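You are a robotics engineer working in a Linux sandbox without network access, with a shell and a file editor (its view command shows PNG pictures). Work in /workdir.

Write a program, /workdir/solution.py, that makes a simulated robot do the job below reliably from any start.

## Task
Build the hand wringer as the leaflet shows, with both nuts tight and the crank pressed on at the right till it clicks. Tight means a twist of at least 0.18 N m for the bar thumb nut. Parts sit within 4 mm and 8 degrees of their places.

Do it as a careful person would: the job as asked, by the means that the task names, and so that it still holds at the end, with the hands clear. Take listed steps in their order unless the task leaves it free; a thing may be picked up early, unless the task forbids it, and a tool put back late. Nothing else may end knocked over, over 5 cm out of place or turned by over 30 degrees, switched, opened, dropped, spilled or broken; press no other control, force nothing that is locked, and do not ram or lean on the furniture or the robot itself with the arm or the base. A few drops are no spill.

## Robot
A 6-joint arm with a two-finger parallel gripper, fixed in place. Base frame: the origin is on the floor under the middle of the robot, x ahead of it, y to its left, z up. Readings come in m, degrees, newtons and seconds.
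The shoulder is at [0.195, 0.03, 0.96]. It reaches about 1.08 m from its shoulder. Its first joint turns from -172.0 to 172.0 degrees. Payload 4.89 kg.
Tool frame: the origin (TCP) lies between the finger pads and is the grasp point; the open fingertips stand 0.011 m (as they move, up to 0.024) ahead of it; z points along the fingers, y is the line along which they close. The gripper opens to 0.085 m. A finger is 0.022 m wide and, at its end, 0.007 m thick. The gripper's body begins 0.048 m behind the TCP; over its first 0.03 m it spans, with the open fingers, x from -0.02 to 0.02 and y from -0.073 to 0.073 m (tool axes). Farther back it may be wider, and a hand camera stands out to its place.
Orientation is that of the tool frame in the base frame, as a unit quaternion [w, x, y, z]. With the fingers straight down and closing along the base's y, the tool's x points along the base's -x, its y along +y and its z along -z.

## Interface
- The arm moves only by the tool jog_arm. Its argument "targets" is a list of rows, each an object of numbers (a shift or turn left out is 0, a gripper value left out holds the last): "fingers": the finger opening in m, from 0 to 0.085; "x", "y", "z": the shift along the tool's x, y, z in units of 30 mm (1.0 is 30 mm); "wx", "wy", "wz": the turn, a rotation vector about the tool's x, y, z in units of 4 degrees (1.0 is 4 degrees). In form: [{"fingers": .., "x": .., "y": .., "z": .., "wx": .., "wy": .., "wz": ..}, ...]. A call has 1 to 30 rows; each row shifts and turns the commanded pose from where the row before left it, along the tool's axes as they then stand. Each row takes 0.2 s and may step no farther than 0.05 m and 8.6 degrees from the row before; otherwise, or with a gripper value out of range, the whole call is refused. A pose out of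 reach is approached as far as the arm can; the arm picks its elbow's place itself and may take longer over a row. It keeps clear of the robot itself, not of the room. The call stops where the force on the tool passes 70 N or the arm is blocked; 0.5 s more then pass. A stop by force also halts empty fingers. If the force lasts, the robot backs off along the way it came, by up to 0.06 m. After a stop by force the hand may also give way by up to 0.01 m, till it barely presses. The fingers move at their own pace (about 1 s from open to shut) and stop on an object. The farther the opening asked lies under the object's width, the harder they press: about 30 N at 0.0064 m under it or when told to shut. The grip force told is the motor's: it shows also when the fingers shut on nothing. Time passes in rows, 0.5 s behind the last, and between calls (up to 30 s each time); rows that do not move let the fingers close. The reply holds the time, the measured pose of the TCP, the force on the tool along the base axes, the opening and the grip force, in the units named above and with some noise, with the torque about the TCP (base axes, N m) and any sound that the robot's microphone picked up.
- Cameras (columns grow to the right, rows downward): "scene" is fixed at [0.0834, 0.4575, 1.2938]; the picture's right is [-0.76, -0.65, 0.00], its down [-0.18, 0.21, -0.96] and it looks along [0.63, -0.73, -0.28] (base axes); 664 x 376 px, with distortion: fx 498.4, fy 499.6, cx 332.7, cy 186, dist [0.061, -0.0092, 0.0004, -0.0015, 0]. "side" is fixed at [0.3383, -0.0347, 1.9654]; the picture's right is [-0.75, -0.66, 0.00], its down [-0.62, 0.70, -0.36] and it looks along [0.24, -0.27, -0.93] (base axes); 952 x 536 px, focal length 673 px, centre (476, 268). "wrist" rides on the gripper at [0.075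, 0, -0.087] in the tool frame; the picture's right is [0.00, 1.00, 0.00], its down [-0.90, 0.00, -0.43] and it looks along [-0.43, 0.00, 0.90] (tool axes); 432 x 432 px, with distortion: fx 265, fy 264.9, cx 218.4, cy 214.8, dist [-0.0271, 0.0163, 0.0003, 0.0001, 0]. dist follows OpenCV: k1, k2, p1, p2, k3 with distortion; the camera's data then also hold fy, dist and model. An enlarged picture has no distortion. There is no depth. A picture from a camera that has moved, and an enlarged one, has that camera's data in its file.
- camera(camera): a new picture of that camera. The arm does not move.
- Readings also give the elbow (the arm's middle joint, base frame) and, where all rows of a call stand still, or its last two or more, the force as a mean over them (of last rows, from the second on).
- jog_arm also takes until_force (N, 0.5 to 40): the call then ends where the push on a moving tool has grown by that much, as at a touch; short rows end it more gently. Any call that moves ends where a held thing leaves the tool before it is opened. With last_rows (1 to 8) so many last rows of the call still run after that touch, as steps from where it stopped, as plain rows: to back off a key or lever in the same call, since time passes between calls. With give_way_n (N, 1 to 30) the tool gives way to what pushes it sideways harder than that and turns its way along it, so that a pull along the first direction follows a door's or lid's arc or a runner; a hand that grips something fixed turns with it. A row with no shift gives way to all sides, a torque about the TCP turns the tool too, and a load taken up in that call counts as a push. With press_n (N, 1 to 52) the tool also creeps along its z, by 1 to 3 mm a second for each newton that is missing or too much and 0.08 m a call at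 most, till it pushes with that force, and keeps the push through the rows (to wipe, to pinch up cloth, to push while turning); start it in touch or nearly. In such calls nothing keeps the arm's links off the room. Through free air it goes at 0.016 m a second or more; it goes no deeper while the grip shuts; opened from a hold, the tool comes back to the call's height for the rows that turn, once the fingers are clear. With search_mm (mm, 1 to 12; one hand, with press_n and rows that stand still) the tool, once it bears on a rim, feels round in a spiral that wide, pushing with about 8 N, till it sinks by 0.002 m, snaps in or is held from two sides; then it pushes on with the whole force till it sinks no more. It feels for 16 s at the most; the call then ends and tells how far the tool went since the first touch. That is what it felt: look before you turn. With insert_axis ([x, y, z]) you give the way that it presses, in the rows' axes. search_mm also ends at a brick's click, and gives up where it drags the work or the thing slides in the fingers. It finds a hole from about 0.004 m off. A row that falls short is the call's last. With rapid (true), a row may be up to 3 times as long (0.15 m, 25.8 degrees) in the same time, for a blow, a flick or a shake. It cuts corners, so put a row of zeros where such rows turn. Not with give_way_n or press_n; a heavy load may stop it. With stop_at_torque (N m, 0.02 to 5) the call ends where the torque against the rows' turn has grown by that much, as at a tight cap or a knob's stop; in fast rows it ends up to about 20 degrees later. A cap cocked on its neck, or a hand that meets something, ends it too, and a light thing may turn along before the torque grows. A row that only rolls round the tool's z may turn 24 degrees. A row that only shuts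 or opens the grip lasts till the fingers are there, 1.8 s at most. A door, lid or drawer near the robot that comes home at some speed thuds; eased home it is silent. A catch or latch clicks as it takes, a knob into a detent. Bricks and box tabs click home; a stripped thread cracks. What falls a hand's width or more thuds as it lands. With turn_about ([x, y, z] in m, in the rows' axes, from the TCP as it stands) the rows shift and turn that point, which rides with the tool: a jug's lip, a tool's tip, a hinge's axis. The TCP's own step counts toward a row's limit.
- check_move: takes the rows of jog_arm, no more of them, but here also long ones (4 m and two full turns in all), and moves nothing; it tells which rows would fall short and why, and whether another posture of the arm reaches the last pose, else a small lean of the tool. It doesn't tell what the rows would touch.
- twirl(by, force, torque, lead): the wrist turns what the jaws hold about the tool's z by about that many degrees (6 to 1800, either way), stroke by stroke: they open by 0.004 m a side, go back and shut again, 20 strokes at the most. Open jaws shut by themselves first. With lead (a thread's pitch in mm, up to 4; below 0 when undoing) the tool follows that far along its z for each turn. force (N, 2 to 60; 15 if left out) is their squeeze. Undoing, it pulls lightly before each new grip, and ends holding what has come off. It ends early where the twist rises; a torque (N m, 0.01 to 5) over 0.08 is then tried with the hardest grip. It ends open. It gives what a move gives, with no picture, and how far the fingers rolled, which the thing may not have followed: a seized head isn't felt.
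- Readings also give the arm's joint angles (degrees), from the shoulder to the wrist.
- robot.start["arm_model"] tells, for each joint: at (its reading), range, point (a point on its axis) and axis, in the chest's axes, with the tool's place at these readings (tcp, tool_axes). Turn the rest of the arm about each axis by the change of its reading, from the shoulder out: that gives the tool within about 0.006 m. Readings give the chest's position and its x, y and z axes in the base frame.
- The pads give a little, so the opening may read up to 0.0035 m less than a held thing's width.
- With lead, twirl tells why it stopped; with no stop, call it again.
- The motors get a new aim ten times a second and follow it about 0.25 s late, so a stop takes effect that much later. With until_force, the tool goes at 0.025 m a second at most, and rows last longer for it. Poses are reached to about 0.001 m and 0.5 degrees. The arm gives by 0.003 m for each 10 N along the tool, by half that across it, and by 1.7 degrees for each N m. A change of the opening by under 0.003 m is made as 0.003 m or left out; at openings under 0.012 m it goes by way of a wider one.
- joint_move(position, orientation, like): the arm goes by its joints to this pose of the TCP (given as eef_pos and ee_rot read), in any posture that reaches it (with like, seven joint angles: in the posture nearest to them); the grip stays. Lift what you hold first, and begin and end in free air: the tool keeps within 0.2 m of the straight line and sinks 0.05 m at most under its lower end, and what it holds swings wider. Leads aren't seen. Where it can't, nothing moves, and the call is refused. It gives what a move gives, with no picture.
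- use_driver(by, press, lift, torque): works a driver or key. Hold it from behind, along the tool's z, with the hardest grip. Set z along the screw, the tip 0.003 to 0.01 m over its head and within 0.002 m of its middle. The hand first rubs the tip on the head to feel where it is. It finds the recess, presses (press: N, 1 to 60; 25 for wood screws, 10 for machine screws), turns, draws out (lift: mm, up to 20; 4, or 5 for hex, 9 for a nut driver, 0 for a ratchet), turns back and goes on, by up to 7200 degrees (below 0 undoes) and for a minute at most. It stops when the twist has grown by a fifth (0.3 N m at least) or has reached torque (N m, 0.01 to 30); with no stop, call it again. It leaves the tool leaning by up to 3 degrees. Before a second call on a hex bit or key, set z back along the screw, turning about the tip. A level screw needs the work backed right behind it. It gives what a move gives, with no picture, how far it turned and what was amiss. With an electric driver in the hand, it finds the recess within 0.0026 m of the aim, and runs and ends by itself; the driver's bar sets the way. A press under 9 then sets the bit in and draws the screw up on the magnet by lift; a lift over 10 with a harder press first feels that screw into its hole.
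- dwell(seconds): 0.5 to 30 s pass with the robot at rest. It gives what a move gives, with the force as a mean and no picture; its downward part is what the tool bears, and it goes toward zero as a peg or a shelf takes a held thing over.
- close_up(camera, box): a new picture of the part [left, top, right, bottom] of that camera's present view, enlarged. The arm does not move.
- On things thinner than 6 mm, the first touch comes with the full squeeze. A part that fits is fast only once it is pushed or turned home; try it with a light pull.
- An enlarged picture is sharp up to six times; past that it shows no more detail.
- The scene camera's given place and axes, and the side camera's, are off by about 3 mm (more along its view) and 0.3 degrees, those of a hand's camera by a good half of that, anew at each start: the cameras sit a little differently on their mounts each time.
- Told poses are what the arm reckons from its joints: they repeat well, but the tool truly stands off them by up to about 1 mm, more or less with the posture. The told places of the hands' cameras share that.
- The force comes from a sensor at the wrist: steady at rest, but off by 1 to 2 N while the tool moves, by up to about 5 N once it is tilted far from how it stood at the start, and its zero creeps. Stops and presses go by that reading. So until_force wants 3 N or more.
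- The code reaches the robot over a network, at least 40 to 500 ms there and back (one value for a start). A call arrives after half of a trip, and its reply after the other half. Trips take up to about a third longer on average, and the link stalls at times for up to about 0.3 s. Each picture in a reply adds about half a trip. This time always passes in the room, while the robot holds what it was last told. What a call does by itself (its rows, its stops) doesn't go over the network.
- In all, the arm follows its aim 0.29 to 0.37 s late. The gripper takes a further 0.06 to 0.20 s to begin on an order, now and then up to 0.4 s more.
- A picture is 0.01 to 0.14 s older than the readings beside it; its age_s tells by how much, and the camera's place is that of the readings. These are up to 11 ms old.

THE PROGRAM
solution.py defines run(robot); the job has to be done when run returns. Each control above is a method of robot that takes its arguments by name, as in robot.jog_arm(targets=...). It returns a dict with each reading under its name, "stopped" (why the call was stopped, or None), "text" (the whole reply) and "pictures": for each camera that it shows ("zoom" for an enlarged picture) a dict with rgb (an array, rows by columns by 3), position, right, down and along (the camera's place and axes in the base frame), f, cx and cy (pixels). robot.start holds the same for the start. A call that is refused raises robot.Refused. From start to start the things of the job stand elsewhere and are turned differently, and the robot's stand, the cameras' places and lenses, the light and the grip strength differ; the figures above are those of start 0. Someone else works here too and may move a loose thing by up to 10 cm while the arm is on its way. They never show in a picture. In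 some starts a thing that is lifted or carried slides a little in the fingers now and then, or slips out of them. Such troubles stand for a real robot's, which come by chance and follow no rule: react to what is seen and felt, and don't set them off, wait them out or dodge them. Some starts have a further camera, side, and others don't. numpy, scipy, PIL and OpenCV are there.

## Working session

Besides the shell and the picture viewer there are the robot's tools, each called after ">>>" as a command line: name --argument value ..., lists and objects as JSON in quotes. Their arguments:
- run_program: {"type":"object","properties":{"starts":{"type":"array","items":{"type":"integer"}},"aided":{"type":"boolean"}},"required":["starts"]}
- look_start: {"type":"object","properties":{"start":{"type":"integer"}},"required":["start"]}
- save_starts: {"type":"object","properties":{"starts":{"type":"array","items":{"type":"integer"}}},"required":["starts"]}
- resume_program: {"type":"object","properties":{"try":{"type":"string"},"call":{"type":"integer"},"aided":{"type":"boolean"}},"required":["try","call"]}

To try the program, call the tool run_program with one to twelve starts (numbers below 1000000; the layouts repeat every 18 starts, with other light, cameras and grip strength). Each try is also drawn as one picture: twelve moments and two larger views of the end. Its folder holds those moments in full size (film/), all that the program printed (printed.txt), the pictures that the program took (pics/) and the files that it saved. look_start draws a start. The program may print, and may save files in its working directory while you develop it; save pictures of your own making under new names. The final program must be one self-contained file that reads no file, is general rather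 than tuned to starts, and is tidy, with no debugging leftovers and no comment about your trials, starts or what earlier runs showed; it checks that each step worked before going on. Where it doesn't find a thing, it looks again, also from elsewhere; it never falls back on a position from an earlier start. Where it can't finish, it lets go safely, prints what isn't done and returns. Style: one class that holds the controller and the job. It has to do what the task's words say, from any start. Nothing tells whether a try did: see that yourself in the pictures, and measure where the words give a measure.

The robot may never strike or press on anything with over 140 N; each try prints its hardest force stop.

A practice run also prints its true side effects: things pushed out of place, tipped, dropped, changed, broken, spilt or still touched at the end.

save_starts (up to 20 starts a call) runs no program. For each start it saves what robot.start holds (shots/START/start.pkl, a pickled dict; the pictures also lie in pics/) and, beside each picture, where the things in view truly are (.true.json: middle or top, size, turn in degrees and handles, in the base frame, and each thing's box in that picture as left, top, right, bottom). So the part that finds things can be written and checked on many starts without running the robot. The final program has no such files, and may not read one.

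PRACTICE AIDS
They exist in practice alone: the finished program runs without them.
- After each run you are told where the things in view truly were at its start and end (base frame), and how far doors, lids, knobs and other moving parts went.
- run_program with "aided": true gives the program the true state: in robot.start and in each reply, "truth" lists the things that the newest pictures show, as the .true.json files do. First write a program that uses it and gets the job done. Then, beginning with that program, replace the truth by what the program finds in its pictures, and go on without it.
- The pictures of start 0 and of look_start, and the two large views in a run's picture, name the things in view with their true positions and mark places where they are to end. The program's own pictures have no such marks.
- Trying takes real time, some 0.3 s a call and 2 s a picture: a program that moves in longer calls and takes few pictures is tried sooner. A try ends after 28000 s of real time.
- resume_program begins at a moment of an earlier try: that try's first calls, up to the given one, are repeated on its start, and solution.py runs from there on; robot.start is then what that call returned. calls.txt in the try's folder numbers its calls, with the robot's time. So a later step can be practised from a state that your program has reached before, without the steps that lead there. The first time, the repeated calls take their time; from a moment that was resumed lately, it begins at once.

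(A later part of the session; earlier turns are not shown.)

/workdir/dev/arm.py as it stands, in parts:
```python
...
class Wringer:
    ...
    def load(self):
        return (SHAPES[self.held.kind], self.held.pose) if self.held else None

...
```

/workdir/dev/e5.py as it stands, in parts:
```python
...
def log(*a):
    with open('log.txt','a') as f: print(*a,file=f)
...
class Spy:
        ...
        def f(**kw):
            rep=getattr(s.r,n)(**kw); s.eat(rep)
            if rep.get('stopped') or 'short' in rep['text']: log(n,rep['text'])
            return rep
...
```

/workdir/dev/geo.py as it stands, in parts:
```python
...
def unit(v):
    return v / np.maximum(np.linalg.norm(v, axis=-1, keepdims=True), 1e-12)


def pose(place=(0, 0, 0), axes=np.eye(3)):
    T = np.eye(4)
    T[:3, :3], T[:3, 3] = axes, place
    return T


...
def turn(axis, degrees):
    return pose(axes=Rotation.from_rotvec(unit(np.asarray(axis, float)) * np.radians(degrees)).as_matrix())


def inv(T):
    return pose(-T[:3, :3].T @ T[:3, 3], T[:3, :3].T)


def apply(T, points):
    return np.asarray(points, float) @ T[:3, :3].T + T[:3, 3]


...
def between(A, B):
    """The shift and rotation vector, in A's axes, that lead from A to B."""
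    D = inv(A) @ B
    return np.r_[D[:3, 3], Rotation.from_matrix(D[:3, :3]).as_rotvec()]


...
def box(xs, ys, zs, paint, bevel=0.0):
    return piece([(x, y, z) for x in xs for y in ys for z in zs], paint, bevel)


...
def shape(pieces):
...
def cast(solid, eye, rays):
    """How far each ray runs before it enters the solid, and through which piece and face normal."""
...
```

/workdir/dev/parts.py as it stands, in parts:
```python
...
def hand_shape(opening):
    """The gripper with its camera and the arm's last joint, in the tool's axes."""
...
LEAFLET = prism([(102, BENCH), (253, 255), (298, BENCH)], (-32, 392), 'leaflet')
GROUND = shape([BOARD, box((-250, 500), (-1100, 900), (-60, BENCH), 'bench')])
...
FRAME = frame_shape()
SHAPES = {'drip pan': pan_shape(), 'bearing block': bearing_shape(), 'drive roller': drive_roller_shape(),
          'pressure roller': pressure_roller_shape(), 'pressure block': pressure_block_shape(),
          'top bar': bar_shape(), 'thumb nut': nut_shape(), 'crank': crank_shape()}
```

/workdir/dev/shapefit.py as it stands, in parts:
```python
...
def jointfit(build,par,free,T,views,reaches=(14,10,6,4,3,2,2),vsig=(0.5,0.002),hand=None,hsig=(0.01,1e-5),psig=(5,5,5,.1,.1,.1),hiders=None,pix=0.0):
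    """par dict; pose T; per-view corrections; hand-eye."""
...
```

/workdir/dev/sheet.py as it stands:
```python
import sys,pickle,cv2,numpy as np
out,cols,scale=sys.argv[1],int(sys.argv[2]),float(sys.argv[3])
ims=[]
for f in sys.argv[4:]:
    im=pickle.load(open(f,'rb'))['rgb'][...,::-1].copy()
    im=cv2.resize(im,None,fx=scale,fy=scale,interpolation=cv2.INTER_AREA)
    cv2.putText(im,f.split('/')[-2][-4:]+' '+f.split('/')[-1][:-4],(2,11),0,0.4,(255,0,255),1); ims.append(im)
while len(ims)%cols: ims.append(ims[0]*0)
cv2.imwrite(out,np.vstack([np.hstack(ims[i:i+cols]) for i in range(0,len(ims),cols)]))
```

>>> run_program --starts '[30,32,20,22,28,35]' --aided true

```text
start 30: the program ran to its end; ended at 132 s after 88 calls; force stops 0; side effects: none; picture: runs/007_start30/film.png
truly, at the start (base frame, m): drip pan middle [0.445, -0.35, 0.901], turned -87.0 degrees; bearing block middle [0.41, -0.208, 0.905], turned 4.0 degrees; pressure block middle [0.58, -0.19, 0.909], turned -95.0 degrees; bearing block middle [0.485, -0.18, 0.905], turned 131.0 degrees; pressure block middle [0.719, -0.485, 0.892], turned -74.0 degrees; drive roller middle [0.54, -0.03, 0.915], turned -90.0 degrees; pressure roller middle [0.54, -0.11, 0.915], turned -90.0 degrees; top bar middle [0.499, -0.764, 0.905], turned -103.0 degrees; bar thumb nut middle [0.53, -0.629, 0.899], turned -173.0 degrees; bar thumb nut middle [0.739, -0.638, 0.887], turned 178.0 degrees; wringer crank middle [0.479, -0.541, 0.903], turned 103.0 degrees; hand wringer work board middle [0.54, -0.38, 0.896], turned -90.0 degrees; wringer frame middle [0.6, -0.35, 0.98], turned -90.0 degrees
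truly, at the end (base frame, m): drip pan middle [0.445, -0.35, 0.901], turned -87.0 degrees; bearing block middle [0.41, -0.208, 0.905], turned 4.0 degrees; pressure block middle [0.58, -0.19, 0.909], turned -95.0 degrees; bearing block middle [0.485, -0.18, 0.905], turned 131.0 degrees; pressure block middle [0.719, -0.485, 0.892], turned -74.0 degrees; drive roller middle [0.54, -0.03, 0.915], turned -90.0 degrees; pressure roller middle [0.54, -0.11, 0.915], turned -90.0 degrees; top bar middle [0.499, -0.764, 0.905], turned -103.0 degrees; bar thumb nut middle [0.53, -0.629, 0.899], turned -173.0 degrees; bar thumb nut middle [0.739, -0.638, 0.887], turned 178.0 degrees; wringer crank middle [0.479, -0.541, 0.903], turned 103.0 degrees; weighing tray middle [0.68, 0.32, 0.886], turned -90.0 degrees; hand wringer leaflet middle [0.8, -0.17, 1.013], turned -90.0 degrees
truly, parts that move: token counter switch turns from 0 (shut) to 40 (open) degrees: -0 at the start, -0 to -0 on the way, -0 at the end; counter zero key slides from 0 (shut) to 3 (open) mm: -0 at the start, -0 to -0 on the way, -0 at the end; token counter weighing pan slides from -2 (shut) to 24 (open) mm: 0 at the start, 0 to 0 on the way, 0 at the end; print key slides from 0 (shut) to 3 (open) mm: -0 at the start, -0 to -0 on the way, -0 at the end

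start 32: the program ran to its end; ended at 148 s after 84 calls; force stops 0; side effects: none; picture: runs/007_start32/film.png
truly, at the start (base frame, m): drip pan middle [0.345, -0.3, 0.901], turned -87.0 degrees; bearing block middle [0.309, -0.115, 0.905], turned 153.0 degrees; pressure block middle [0.451, -0.135, 0.909], turned 105.0 degrees; bearing block middle [0.4, -0.14, 0.905], turned 6.0 degrees; pressure block middle [0.557, -0.131, 0.909], turned -54.0 degrees; drive roller middle [0.44, 0.02, 0.915], turned -90.0 degrees; pressure roller middle [0.44, -0.06, 0.915], turned -90.0 degrees; top bar middle [0.423, -0.721, 0.905], turned -176.0 degrees; bar thumb nut middle [0.477, -0.628, 0.899], turned -102.0 degrees; bar thumb nut middle [0.615, -0.621, 0.887], turned 29.0 degrees; wringer crank middle [0.356, -0.512, 0.917], turned -75.0 degrees; hand wringer work board middle [0.44, -0.33, 0.896], turned -90.0 degrees; wringer frame middle [0.5, -0.3, 0.98], turned -90.0 degrees
truly, at the end (base frame, m): drip pan middle [0.345, -0.3, 0.901], turned -87.0 degrees; bearing block middle [0.309, -0.115, 0.905], turned 153.0 degrees; pressure block middle [0.451, -0.135, 0.909], turned 105.0 degrees; bearing block middle [0.4, -0.14, 0.905], turned 6.0 degrees; pressure block middle [0.557, -0.131, 0.909], turned -54.0 degrees; drive roller middle [0.44, 0.02, 0.915], turned -90.0 degrees; pressure roller middle [0.44, -0.06, 0.915], turned -90.0 degrees; top bar middle [0.423, -0.721, 0.905], turned -176.0 degrees; bar thumb nut middle [0.477, -0.628, 0.899], turned -102.0 degrees; bar thumb nut middle [0.615, -0.621, 0.887], turned 29.0 degrees; wringer crank middle [0.356, -0.512, 0.917], turned -75.0 degrees; wringer frame middle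 [0.5, -0.3, 0.98], turned -90.0 degrees; hand wringer work board middle [0.44, -0.33, 0.896], turned -90.0 degrees; hand wringer leaflet middle [0.7, -0.12, 1.013], turned -90.0 degrees
truly, parts that move: ticket printer switch turns from 0 (shut) to 40 (open) degrees: 40 at the start, 40 to 40 on the way, 40 at the end; print key slides from 0 (shut) to 3 (open) mm: -0 at the start, -0 to -0 on the way, -0 at the end; token counter switch turns from 0 (shut) to 40 (open) degrees: -0 at the start, -0 to -0 on the way, -0 at the end; counter zero key slides from 0 (shut) to 3 (open) mm: -0 at the start, -0 to -0 on the way, -0 at the end; clothes peg jaw turns from 0 (shut) to 16 (open) degrees: -0 at the start, -0 to -0 on the way, -0 at the end

start 20: the program ran to its end; ended at 135 s after 88 calls; force stops 0; side effects: none; picture: runs/007_start20/film.png
truly, at the start (base frame, m): drip pan middle [0.358, -0.307, 0.901], turned 86.0 degrees; bearing block middle [0.35, -0.146, 0.905], turned 156.0 degrees; pressure block middle [0.443, -0.178, 0.909], turned 64.0 degrees; bearing block middle [0.46, -0.225, 0.905], turned -87.0 degrees; pressure block middle [0.6, -0.09, 0.909], turned -5.0 degrees; drive roller middle [0.49, 0.07, 0.915], turned -90.0 degrees; pressure roller middle [0.49, -0.01, 0.915], turned -90.0 degrees; top bar middle [0.524, -0.686, 0.904], turned -175.0 degrees; bar thumb nut middle [0.472, -0.552, 0.899], turned -170.0 degrees; bar thumb nut middle [0.631, -0.561, 0.899], turned 107.0 degrees; wringer crank middle [0.454, -0.484, 0.903], turned 15.0 degrees; hand wringer leaflet middle [0.75, -0.07, 1.013], turned -90.0 degrees; wringer frame middle [0.55, -0.25, 0.98], turned -90.0 degrees; hand wringer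 work board middle [0.49, -0.28, 0.896], turned -90.0 degrees
truly, at the end (base frame, m): drip pan middle [0.358, -0.307, 0.901], turned 86.0 degrees; bearing block middle [0.35, -0.146, 0.905], turned 156.0 degrees; pressure block middle [0.443, -0.178, 0.909], turned 64.0 degrees; bearing block middle [0.46, -0.225, 0.905], turned -87.0 degrees; pressure block middle [0.6, -0.09, 0.909], turned -5.0 degrees; drive roller middle [0.49, 0.07, 0.915], turned -90.0 degrees; pressure roller middle [0.49, -0.01, 0.915], turned -90.0 degrees; top bar middle [0.524, -0.686, 0.904], turned -175.0 degrees; bar thumb nut middle [0.472, -0.552, 0.899], turned -170.0 degrees; bar thumb nut middle [0.631, -0.561, 0.899], turned 107.0 degrees; wringer crank middle [0.454, -0.484, 0.903], turned 15.0 degrees; wringer frame middle [0.55, -0.25, 0.98], turned -90.0 degrees; hand wringer work board middle [0.49, -0.28, 0.896], turned -90.0 degrees; hand wringer leaflet middle [0.75, -0.07, 1.013], turned -90.0 degrees
truly, parts that move: ticket printer switch turns from 0 (shut) to 40 (open) degrees: 40 at the start, 40 to 40 on the way, 40 at the end; token counter switch turns from 0 (shut) to 40 (open) degrees: -0 at the start, -0 to -0 on the way, -0 at the end; print key slides from 0 (shut) to 3 (open) mm: -0 at the start, -0 to -0 on the way, -0 at the end; counter zero key slides from 0 (shut) to 3 (open) mm: -0 at the start, -0 to -0 on the way, -0 at the end; token counter weighing pan slides from -2 (shut) to 24 (open) mm: 0 at the start, 0 to 0 on the way, 0 at the end; clothes peg jaw turns from 0 (shut) to 16 (open) degrees: -0 at the start, -0 to -0 on the way, -0 at the end

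start 22: the program ran to its end; ended at 123 s after 88 calls; force stops 0; side effects: none; picture: runs/007_start22/film.png
truly, at the start (base frame, m): drip pan middle [0.393, -0.45, 0.901], turned -135.0 degrees; bearing block middle [0.384, -0.319, 0.905], turned -142.0 degrees; pressure block middle [0.53, -0.24, 0.909], turned -95.0 degrees; bearing block middle [0.45, -0.24, 0.905], turned 6.0 degrees; pressure block middle [0.6, -0.24, 0.909], turned -5.0 degrees; drive roller middle [0.49, -0.08, 0.915], turned -90.0 degrees; pressure roller middle [0.49, -0.16, 0.915], turned -90.0 degrees; top bar middle [0.49, -0.775, 0.905], turned 0.0 degrees; bar thumb nut middle [0.51, -0.716, 0.899], turned -105.0 degrees; bar thumb nut middle [0.677, -0.663, 0.887], turned -14.0 degrees; wringer crank middle [0.361, -0.624, 0.903], turned 47.0 degrees; wringer frame middle [0.55, -0.4, 0.98], turned -90.0 degrees; hand wringer work board middle [0.49, -0.43, 0.896], turned -90.0 degrees; hand wringer leaflet middle [0.75, -0.22, 1.013], turned -90.0 degrees; order card middle [0.845, -0.41, 1.421], turned -180.0 degrees
truly, at the end (base frame, m): drip pan middle [0.393, -0.45, 0.901], turned -135.0 degrees; bearing block middle [0.384, -0.319, 0.905], turned -142.0 degrees; pressure block middle [0.53, -0.24, 0.909], turned -95.0 degrees; bearing block middle [0.45, -0.24, 0.905], turned 6.0 degrees; pressure block middle [0.6, -0.24, 0.909], turned -5.0 degrees; drive roller middle [0.49, -0.08, 0.915], turned -90.0 degrees; pressure roller middle [0.49, -0.16, 0.915], turned -90.0 degrees; top bar middle [0.49, -0.775, 0.905], turned 0.0 degrees; bar thumb nut middle [0.51, -0.716, 0.899], turned -105.0 degrees; bar thumb nut middle [0.677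, -0.663, 0.887], turned -14.0 degrees; wringer crank middle [0.361, -0.624, 0.903], turned 47.0 degrees; wringer frame middle [0.55, -0.4, 0.98], turned -90.0 degrees; hand wringer work board middle [0.49, -0.43, 0.896], turned -90.0 degrees; hand wringer leaflet middle [0.75, -0.22, 1.013], turned -90.0 degrees
truly, parts that move: token counter weighing pan slides from -2 (shut) to 24 (open) mm: 0 at the start, 0 to 0 on the way, 0 at the end; print key slides from 0 (shut) to 3 (open) mm: -0 at the start, -0 to -0 on the way, -0 at the end; ticket printer switch turns from 0 (shut) to 40 (open) degrees: 40 at the start, 40 to 40 on the way, 40 at the end

start 28: the program ran to its end; ended at 143 s after 88 calls; force stops 0; side effects: none; picture: runs/007_start28/film.png
truly, at the start (base frame, m): drip pan middle [0.409, -0.38, 0.901], turned 87.0 degrees; bearing block middle [0.392, -0.215, 0.905], turned -61.0 degrees; pressure block middle [0.58, -0.19, 0.909], turned -95.0 degrees; bearing block middle [0.522, -0.182, 0.905], turned 126.0 degrees; pressure block middle [0.65, -0.19, 0.909], turned -5.0 degrees; drive roller middle [0.54, -0.03, 0.915], turned -90.0 degrees; pressure roller middle [0.54, -0.11, 0.915], turned -90.0 degrees; top bar middle [0.464, -0.774, 0.905], turned -96.0 degrees; bar thumb nut middle [0.568, -0.613, 0.899], turned -13.0 degrees; bar thumb nut middle [0.662, -0.755, 0.899], turned -124.0 degrees; wringer crank middle [0.48, -0.555, 0.903], turned 46.0 degrees; wringer frame middle [0.6, -0.35, 0.98], turned -90.0 degrees; hand wringer work board middle [0.54, -0.38, 0.896], turned -90.0 degrees; hand wringer leaflet middle [0.8, -0.17, 1.013], turned -90.0 degrees
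truly, at the end (base frame, m): drip pan middle [0.409, -0.38, 0.901], turned 87.0 degrees; bearing block middle [0.392, -0.215, 0.905], turned -61.0 degrees; pressure block middle [0.58, -0.19, 0.909], turned -95.0 degrees; bearing block middle [0.522, -0.182, 0.905], turned 126.0 degrees; pressure block middle [0.65, -0.19, 0.909], turned -5.0 degrees; drive roller middle [0.54, -0.03, 0.915], turned -90.0 degrees; pressure roller middle [0.54, -0.11, 0.915], turned -90.0 degrees; top bar middle [0.464, -0.774, 0.905], turned -96.0 degrees; bar thumb nut middle [0.568, -0.613, 0.899], turned -13.0 degrees; bar thumb nut middle [0.662, -0.755, 0.899], turned -124.0 degrees; wringer crank middle [0.48, -0.555, 0.903], turned 46.0 degrees; weighing tray middle [0.68, 0.32, 0.886], turned -90.0 degrees; hand wringer leaflet middle [0.8, -0.17, 1.013], turned -90.0 degrees
truly, parts that move: token counter switch turns from 0 (shut) to 40 (open) degrees: -0 at the start, -0 to -0 on the way, -0 at the end; counter zero key slides from 0 (shut) to 3 (open) mm: -0 at the start, -0 to -0 on the way, -0 at the end; token counter weighing pan slides from -2 (shut) to 24 (open) mm: 0 at the start, 0 to 0 on the way, 0 at the end; clothes peg jaw turns from 0 (shut) to 16 (open) degrees: -0 at the start, -0 to -0 on the way, -0 at the end

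start 35: the program ran to its end; ended at 134 s after 89 calls; force stops 0; side effects: none; picture: runs/007_start35/film.png
truly, at the start (base frame, m): drip pan middle [0.377, -0.27, 0.901], turned 87.0 degrees; bearing block middle [0.341, -0.149, 0.905], turned 52.0 degrees; pressure block middle [0.498, -0.149, 0.909], turned 116.0 degrees; bearing block middle [0.45, -0.14, 0.905], turned 6.0 degrees; pressure block middle [0.642, -0.418, 0.909], turned 79.0 degrees; drive roller middle [0.49, 0.02, 0.915], turned -90.0 degrees; pressure roller middle [0.49, -0.06, 0.915], turned -90.0 degrees; top bar middle [0.444, -0.715, 0.905], turned 139.0 degrees; bar thumb nut middle [0.52, -0.59, 0.899], turned -90.0 degrees; bar thumb nut middle [0.665, -0.592, 0.887], turned 80.0 degrees; wringer crank middle [0.473, -0.532, 0.903], turned -80.0 degrees; hand wringer leaflet middle [0.75, -0.12, 1.013], turned -90.0 degrees; wringer frame middle [0.55, -0.3, 0.98], turned -90.0 degrees
truly, at the end (base frame, m): drip pan middle [0.377, -0.27, 0.901], turned 87.0 degrees; bearing block middle [0.341, -0.149, 0.905], turned 52.0 degrees; pressure block middle [0.498, -0.149, 0.909], turned 116.0 degrees; bearing block middle [0.45, -0.14, 0.905], turned 6.0 degrees; pressure block middle [0.642, -0.418, 0.909], turned 79.0 degrees; drive roller middle [0.49, 0.02, 0.915], turned -90.0 degrees; pressure roller middle [0.49, -0.06, 0.915], turned -90.0 degrees; top bar middle [0.444, -0.715, 0.905], turned 139.0 degrees; bar thumb nut middle [0.52, -0.59, 0.899], turned -90.0 degrees; bar thumb nut middle [0.665, -0.592, 0.887], turned 80.0 degrees; wringer crank middle [0.473, -0.532, 0.903], turned -80.0 degrees; wringer frame middle [0.55, -0.3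, 0.98], turned -90.0 degrees; hand wringer work board middle [0.49, -0.33, 0.896], turned -90.0 degrees; hand wringer leaflet middle [0.75, -0.12, 1.013], turned -90.0 degrees
truly, parts that move: token counter switch turns from 0 (shut) to 40 (open) degrees: -0 at the start, -0 to -0 on the way, -0 at the end; counter zero key slides from 0 (shut) to 3 (open) mm: -0 at the start, -0 to -0 on the way, -0 at the end; token counter weighing pan slides from -2 (shut) to 24 (open) mm: 0 at the start, 0 to 0 on the way, 0 at the end; ticket printer switch turns from 0 (shut) to 40 (open) degrees: 40 at the start, 40 to 40 on the way, 40 at the end
```

```bash
cd /workdir; grep -c False runs/007*/log.txt; grep -h False runs/007*/log.txt; python dev/sheet.py my/a.png 6 0.55 $(for s in 30 32 20 22 28 35; do echo runs/007_start$s/look1.pkl; done; for k in 0 2 3; do for s in 30 32 20 22 28 35; do echo runs/007_start$s/over$k.pkl; done; done)
```

```text
runs/007_start20/log.txt:0
runs/007_start22/log.txt:0
runs/007_start28/log.txt:0
runs/007_start30/log.txt:0
runs/007_start32/log.txt:2
runs/007_start35/log.txt:0
pressure roller 2 False 0.0 [-0.66 -0.34  0.67] 140.9
drive roller 2 False 0.1 [-0.62  0.41  0.67] 147.8
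```

View /workdir/my/a.png

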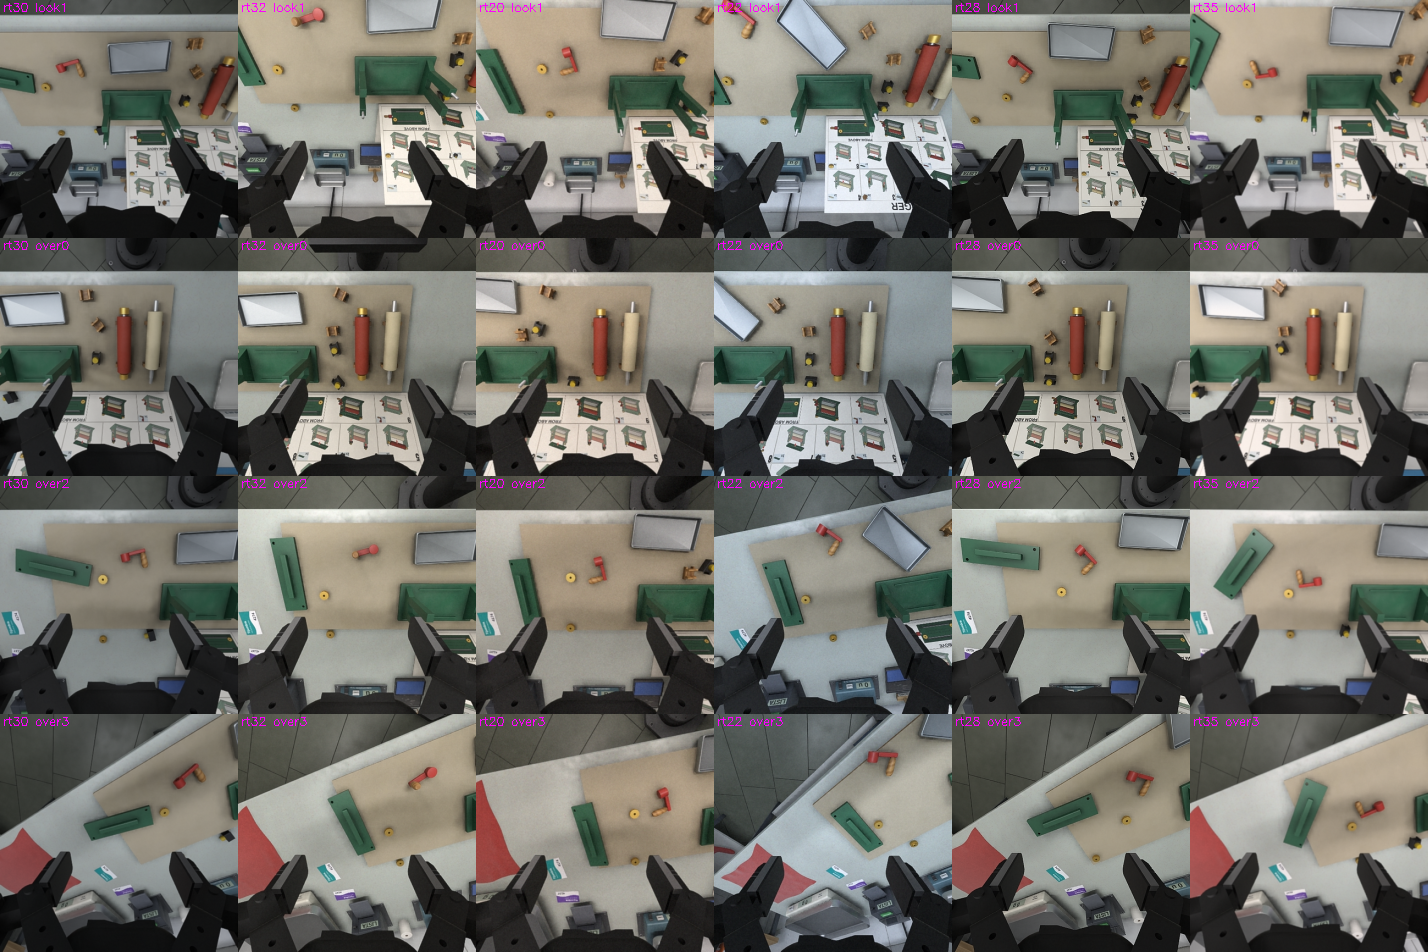

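```bash
cd /workdir; ls -l --time-style=full-iso runs/007*/calls.txt | awk '{print $7,$9}'; tail -12 runs/007_start32/calls.txt | cut -c1-260; python - <<'E'
import pickle
t=pickle.load(open('/workdir/runs/007_start30/truth.pkl','rb'))
for x in t: print({k:x[k] for k in x if k not in('box','handles')})
E
```

```text
00:00:00.000000000 runs/007_start20/calls.txt
00:00:00.000000000 runs/007_start22/calls.txt
00:00:00.000000000 runs/007_start28/calls.txt
00:00:00.000000000 runs/007_start30/calls.txt
00:00:00.000000000 runs/007_start32/calls.txt
00:00:00.000000000 runs/007_start35/calls.txt
73 128.2 s jog_arm
74 128.5 s close_up
75 134.1 s jog_arm
76 134.4 s close_up
77 137.6 s jog_arm
78 137.9 s close_up
79 140.9 s jog_arm
80 141.2 s close_up
81 144.5 s jog_arm
82 144.8 s close_up
83 147.8 s jog_arm
84 148.1 s close_up
{'name': 'top bar', 'centre': [0.499, -0.764, 0.905], 'size': [0.204, 0.062, 0.026], 'yaw': -103.0, 'tilt': 0, 'foot_top_z': [0.892, 0.918]}
{'name': 'bar thumb nut', 'centre': [0.739, -0.638, 0.887], 'size': [0.025, 0.025, 0.014], 'yaw': 178.0, 'tilt': 180, 'foot_top_z': [0.88, 0.894]}
{'name': 'bar thumb nut', 'centre': [0.53, -0.629, 0.899], 'size': [0.025, 0.025, 0.014], 'yaw': -173.0, 'tilt': 0, 'foot_top_z': [0.892, 0.906]}
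{'name': 'wringer crank', 'centre': [0.479, -0.541, 0.903], 'size': [0.069, 0.024, 0.05], 'yaw': 103.0, 'tilt': 88, 'foot_top_z': [0.887, 0.919]}
{'name': 'pressure block', 'centre': [0.719, -0.485, 0.892], 'size': [0.023, 0.035, 0.034], 'yaw': -74.0, 'tilt': 90, 'foot_top_z': [0.88, 0.903]}
{'name': 'drip pan', 'centre': [0.445, -0.35, 0.901], 'size': [0.164, 0.08, 0.018], 'yaw': -87.0, 'tilt': 0, 'foot_top_z': [0.892, 0.91]}
{'name': 'bearing block', 'centre': [0.41, -0.208, 0.905], 'size': [0.023, 0.035, 0.027], 'yaw': 4.0, 'tilt': 0, 'foot_top_z': [0.892, 0.919]}
{'name': 'pressure block', 'centre': [0.58, -0.19, 0.909], 'size': [0.023, 0.035, 0.034], 'yaw': -95.0, 'tilt': 0, 'foot_top_z': [0.892, 0.926]}
{'name': 'bearing block', 'centre': [0.485, -0.18, 0.905], 'size': [0.023, 0.035, 0.027], 'yaw': 131.0, 'tilt': 0, 'foot_top_z': [0.892, 0.919]}
{'name': 'pressure roller', 'centre': [0.54, -0.11, 0.915], 'size': [0.038, 0.038, 0.198], 'yaw': -90.0, 'tilt': 90, 'foot_top_z': [0.894, 0.936]}
{'name': 'drive roller', 'centre': [0.54, -0.03, 0.915], 'size': [0.038, 0.038, 0.232], 'yaw': -90.0, 'tilt': 90, 'foot_top_z': [0.894, 0.936]}
```

```bash
cd /workdir/dev; export OMP_NUM_THREADS=1; cat > data.py <<'E'
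import sys,pickle,glob,os,time
G={}
def boot(*names):
    src=''.join(open('/workdir/dev/'+n+'.py').read() for n in names); open('/tmp/_all.py','w').write(src)
    exec(compile(src,'/tmp/_all.py','exec'),G); return G
def loadv(f,H=None):
    import numpy as np,cv2
    d=pickle.load(open(f,'rb')); v=G['SimpleNamespace'](**d)
    v.smooth=cv2.GaussianBlur(v.rgb.astype(np.float32),(0,0),0.8); v.tone=np.sqrt(v.smooth+4); v.name=f.split('/')[-1][:-4]
    v.eye=v.told@(np.eye(4) if H is None else H); return v
def draw(view,items,sc=1,hiders=()):
    import numpy as np,cv2
    im=cv2.resize(view.rgb[:,:,::-1],None,fx=sc,fy=sc,interpolation=cv2.INTER_CUBIC if sc>1 else cv2.INTER_AREA)
    im=(255*(im/255.)**0.7).astype(np.uint8)
    for solid,T in items:
        l=G['outline'](solid,G['inv'](view.eye)@T,view,[(s,G['inv'](view.eye)@P) for s,P in hiders],spacing=2.5/sc)
        for p,w in zip(l.pixels,l.weight):
            q=np.round((p+0.5)*sc-0.5).astype(int); im[q[1]:q[1]+1,q[0]:q[0]+1]=(255,255,0) if w==1 else (255,0,255)
    return im
def tile(name,ims,cols):
    import numpy as np,cv2
    ims=list(ims)
    while len(ims)%cols: ims.append(ims[0]*0)
    cv2.imwrite(name,np.vstack([np.hstack(ims[i:i+cols]) for i in range(0,len(ims),cols)]))
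E
cat > c1.py <<'E'
# hand-eye by the old jointfit, colour samples from truth poses
from data import *
globals().update(boot('geo','parts'))
import shapefit
out={}
for run in sorted(glob.glob('/workdir/runs/00[67]_*')):
    V=[loadv(f) for f in sorted(glob.glob(run+'/cal*.pkl'))]
    mount=inv(V[0].tool)@V[0].told
    par,T,H,_=shapefit.jointfit(lambda p:FRAME,{},[],V[0].frame,V,reaches=(12,8,5,3,2),vsig=(0.2,0.0005),hsig=(3,0.005),hiders=lambda v:[(hand_shape(85),v.tool)])
    print(run,between(np.eye(4),H)[:3].round(2),np.degrees(between(np.eye(4),H)[3:]).round(2),mount[:3,3].round(2))
    out[run]=(T,H)
pickle.dump(out,open('calib.pkl','wb'))
E
python c1.py
```

```text
{}
pose [ 650.02 -299.67  893.04] [-0.02 -0.    0.02]
[('cal0', 741, 0.79), ('cal1', 881, 0.85), ('cal2', 1046, 0.85), ('cal3', 868, 0.76), ('cal4', 739, 0.87)]
/workdir/runs/006_start1 [ 0.43  2.25 -2.33] [-0.16  0.01  0.07] [ 76.11  -0.75 -86.83]
{}
pose [ 550.66 -249.71  892.09] [-0.    0.03  0.04]
[('cal0', 781, 0.82), ('cal1', 885, 0.84), ('cal2', 1050, 0.85), ('cal3', 874, 0.78), ('cal4', 740, 0.86)]
/workdir/runs/007_start20 [-0.23  0.3  -0.99] [0.2  0.   0.03] [ 75.87  -0.51 -86.86]
{}
pose [ 551.03 -399.71  892.19] [-0.05  0.    0.11]
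[('cal0', 793, 0.82), ('cal1', 963, 0.87), ('cal2', 1065, 0.87), ('cal3', 873, 0.81), ('cal4', 749, 0.86)]
/workdir/runs/007_start22 [-0.39  0.08  2.29] [ 0.03 -0.02  0.09] [ 76.06  -0.48 -86.82]
{}
pose [ 600.74 -348.88  890.95] [0.14 0.04 0.05]
[('cal0', 741, 0.88), ('cal1', 879, 0.86), ('cal2', 1046, 0.87), ('cal3', 870, 0.79), ('cal4', 736, 0.89)]
/workdir/runs/007_start28 [-0.53  1.79 -1.21] [ 0.1  -0.04 -0.07] [ 76.02  -0.53 -86.89]
{}
pose [ 599.16 -350.23  891.8 ] [-0.23  0.24  0.12]
[('cal0', 737, 0.81), ('cal1', 946, 0.87), ('cal2', 1036, 0.84), ('cal3', 862, 0.77), ('cal4', 729, 0.83)]
/workdir/runs/007_start30 [ 0.03  2.29 -3.63] [ 0.11 -0.13 -0.12] [ 76.06  -0.62 -86.79]
{}
pose [ 500.69 -299.82  892.72] [ 0.04 -0.01  0.09]
[('cal0', 785, 0.85), ('cal1', 956, 0.87), ('cal2', 1053, 0.87), ('cal3', 878, 0.79), ('cal4', 739, 0.85)]
/workdir/runs/007_start32 [ 0.68  0.67 -0.68] [-0.07 -0.09 -0.02] [ 76.14  -0.57 -86.92]
{}
pose [ 549.98 -299.75  891.66] [ 0.02  0.15 -0.11]
[('cal0', 734, 0.81), ('cal1', 949, 0.82), ('cal2', 1038, 0.84), ('cal3', 871, 0.76), ('cal4', 731, 0.82)]
/workdir/runs/007_start35 [ 2.74  1.63 -2.44] [ 0.09 -0.19 -0.17] [ 76.01  -0.44 -86.78]
```

```bash
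cd /workdir/dev; export OMP_NUM_THREADS=1; cat > c2.py <<'E'
from data import *
globals().update(boot('geo','parts'))
cal=pickle.load(open('calib.pkl','rb'))
def labels(view,items,step=3):
    vs,us=np.mgrid[0:432:step,0:432:step]
    rays=unit(np.c_[(np.c_[us.ravel(),vs.ravel()]-view.centre)/view.f,np.ones(us.size)])@view.eye[:3,:3].T
    best=np.full(len(rays),np.inf); lab=np.full(len(rays),'',dtype='U8')
    for s,T in items:
        c=apply(T,s.centre)-view.eye[:3,3]; near=np.flatnonzero(np.linalg.norm(np.cross(rays,c),axis=1)<s.radius)
        if not len(near): continue
        d,k,_=cast(s,apply(inv(T),view.eye[:3,3]),rays[near]@T[:3,:3]); m=d<best[near]; best[near[m]]=d[m]; lab[near[m]]=s.paints[k[m]]
    return lab.reshape(us.shape)
names={'bar thumb nut':'thumb nut','wringer crank':'crank'}
S={}
for run,(F,H) in cal.items():
    items=[(FRAME,F),(GROUND,F),(shape([LEAFLET]),F),(shape([box((200,500),(-1100,900),(-12,100),'x'),box((-250,500),(-1100,-500),(-12,0),'x'),box((-250,500),(450,900),(-12,0),'x')]),F)]
    for x in pickle.load(open(run+'/truth.pkl','rb')):
        k=names.get(x['name'],x['name']); s=SHAPES[k]; c=1000*np.array(x['centre'])
        if 'roller' in k: items+=[(s,pose(c)@turn(Z,90)@pose(-s.centre)),(shape([box((-70,70),(-30,30),(-23,-8),'x')]),pose(c))]
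        elif x['tilt'] in(0,180) and k!='crank': items.append((s,pose(c)@turn(Z,x['yaw']+90)@pose(-s.centre)))
        else: items.append((shape([box(*[(-s.radius,s.radius)]*2,(-12,25),'x')]),pose(c)))
    views=[loadv(f,H) for f in sorted(glob.glob(run+'/[cop]*.pkl'))]
    L=[labels(v,items+[(hand_shape(85),v.tool)]) for v in views]
    board=np.median(np.vstack([v.smooth[::3,::3][l=='board'] for v,l in zip(views,L) if v.name[0]=='o']),axis=0); print(run,board,[int(np.median(v.smooth[::3,::3][l=='board'][:,1])) for v,l in zip(views,L) if v.name[0]=='o'])
    for v,l in zip(views,L):
        for p in np.unique(l):
            m=cv2.erode((l==p).astype(np.uint8),np.ones((5,5),np.uint8) if p not in('board','bench') else np.ones((9,9),np.uint8))>0
            if p=='red' or True:
                c=v.smooth[::3,::3][m]
                if len(c): S.setdefault(p,[]).append(np.log(c[np.random.permutation(len(c))[:400]]+6)-np.log(board+6))
S={k:np.vstack(v) for k,v in S.items()}
pickle.dump(S,open('colours.pkl','wb'))
im=np.full((500,1400,3),255,np.uint8)
cols=dict(green=(0,140,0),red=(0,0,220),yellow=(0,220,220),brass=(0,140,200),wood=(30,70,130),black=(0,0,0),steel=(200,120,60),cream=(200,0,200),board=(120,160,170),bench=(200,200,0))
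for k,c in cols.items():
    s=S[k]; f=np.c_[s[:,0]-s[:,1],s[:,2]-s[:,1],s[:,1]]; print(k,len(s),np.percentile(f,[3,50,97],axis=0).T.round(2).tolist())
    for u,v,w in f[np.random.permutation(len(f))[:2500]]:
        cv2.circle(im,(int(300+u*280),int(120-v*280)),1,c,-1); cv2.circle(im,(int(1150+v*280),int(120-w*160)),1,c,-1)
cv2.imwrite('../my/a.png',im)
E
python c2.py
```

```text
/workdir/runs/006_start1 [149.61034 142.94731 117.48407] [131, 135, 148, 148]
/workdir/runs/007_start20 [163.17456 146.38087 123.54209] [146, 157, 139, 146]
/workdir/runs/007_start22 [150.32974 148.02774 136.86691] [139, 149, 142, 172]
/workdir/runs/007_start28 [155.33746  146.5744   125.181656] [134, 150, 153, 140]
/workdir/runs/007_start30 [135.16397 128.90817 114.62456] [123, 137, 126, 130]
/workdir/runs/007_start32 [158.10883 146.97252 124.34049] [134, 137, 155, 154]
/workdir/runs/007_start35 [175.97589 162.28049 141.91248] [153, 173, 160, 165]
green 65582 [[-0.67, -0.47, -0.24], [-0.18, -0.09, 0.02], [-1.36, -0.59, -0.18]]
red 24978 [[0.61, 0.72, 0.79], [-0.17, -0.07, -0.0], [-1.47, -0.75, -0.55]]
yellow 17233 [[0.07, 0.08, 0.17], [-1.15, -0.96, -0.79], [-0.76, -0.04, 0.22]]
brass 23491 [[-0.02, 0.13, 0.24], [-0.75, -0.53, -0.22], [-0.63, -0.11, 0.44]]
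wood 26378 [[0.15, 0.23, 0.36], [-0.47, -0.32, -0.09], [-1.32, -0.51, 0.01]]
black 22586 [[-0.07, -0.02, 0.05], [-0.03, 0.08, 0.16], [-1.86, -1.26, -0.62]]
steel 36509 [[-0.12, -0.09, -0.03], [0.02, 0.16, 0.18], [-0.64, 0.12, 0.45]]
cream 18862 [[-0.02, -0.0, 0.02], [-0.09, -0.04, -0.03], [-0.33, 0.21, 0.38]]
board 116387 [[-0.01, 0.0, 0.02], [-0.03, -0.0, 0.02], [-0.35, 0.01, 0.21]]
bench 68176 [[-0.1, -0.09, -0.06], [0.08, 0.11, 0.13], [-0.15, 0.14, 0.35]]
```

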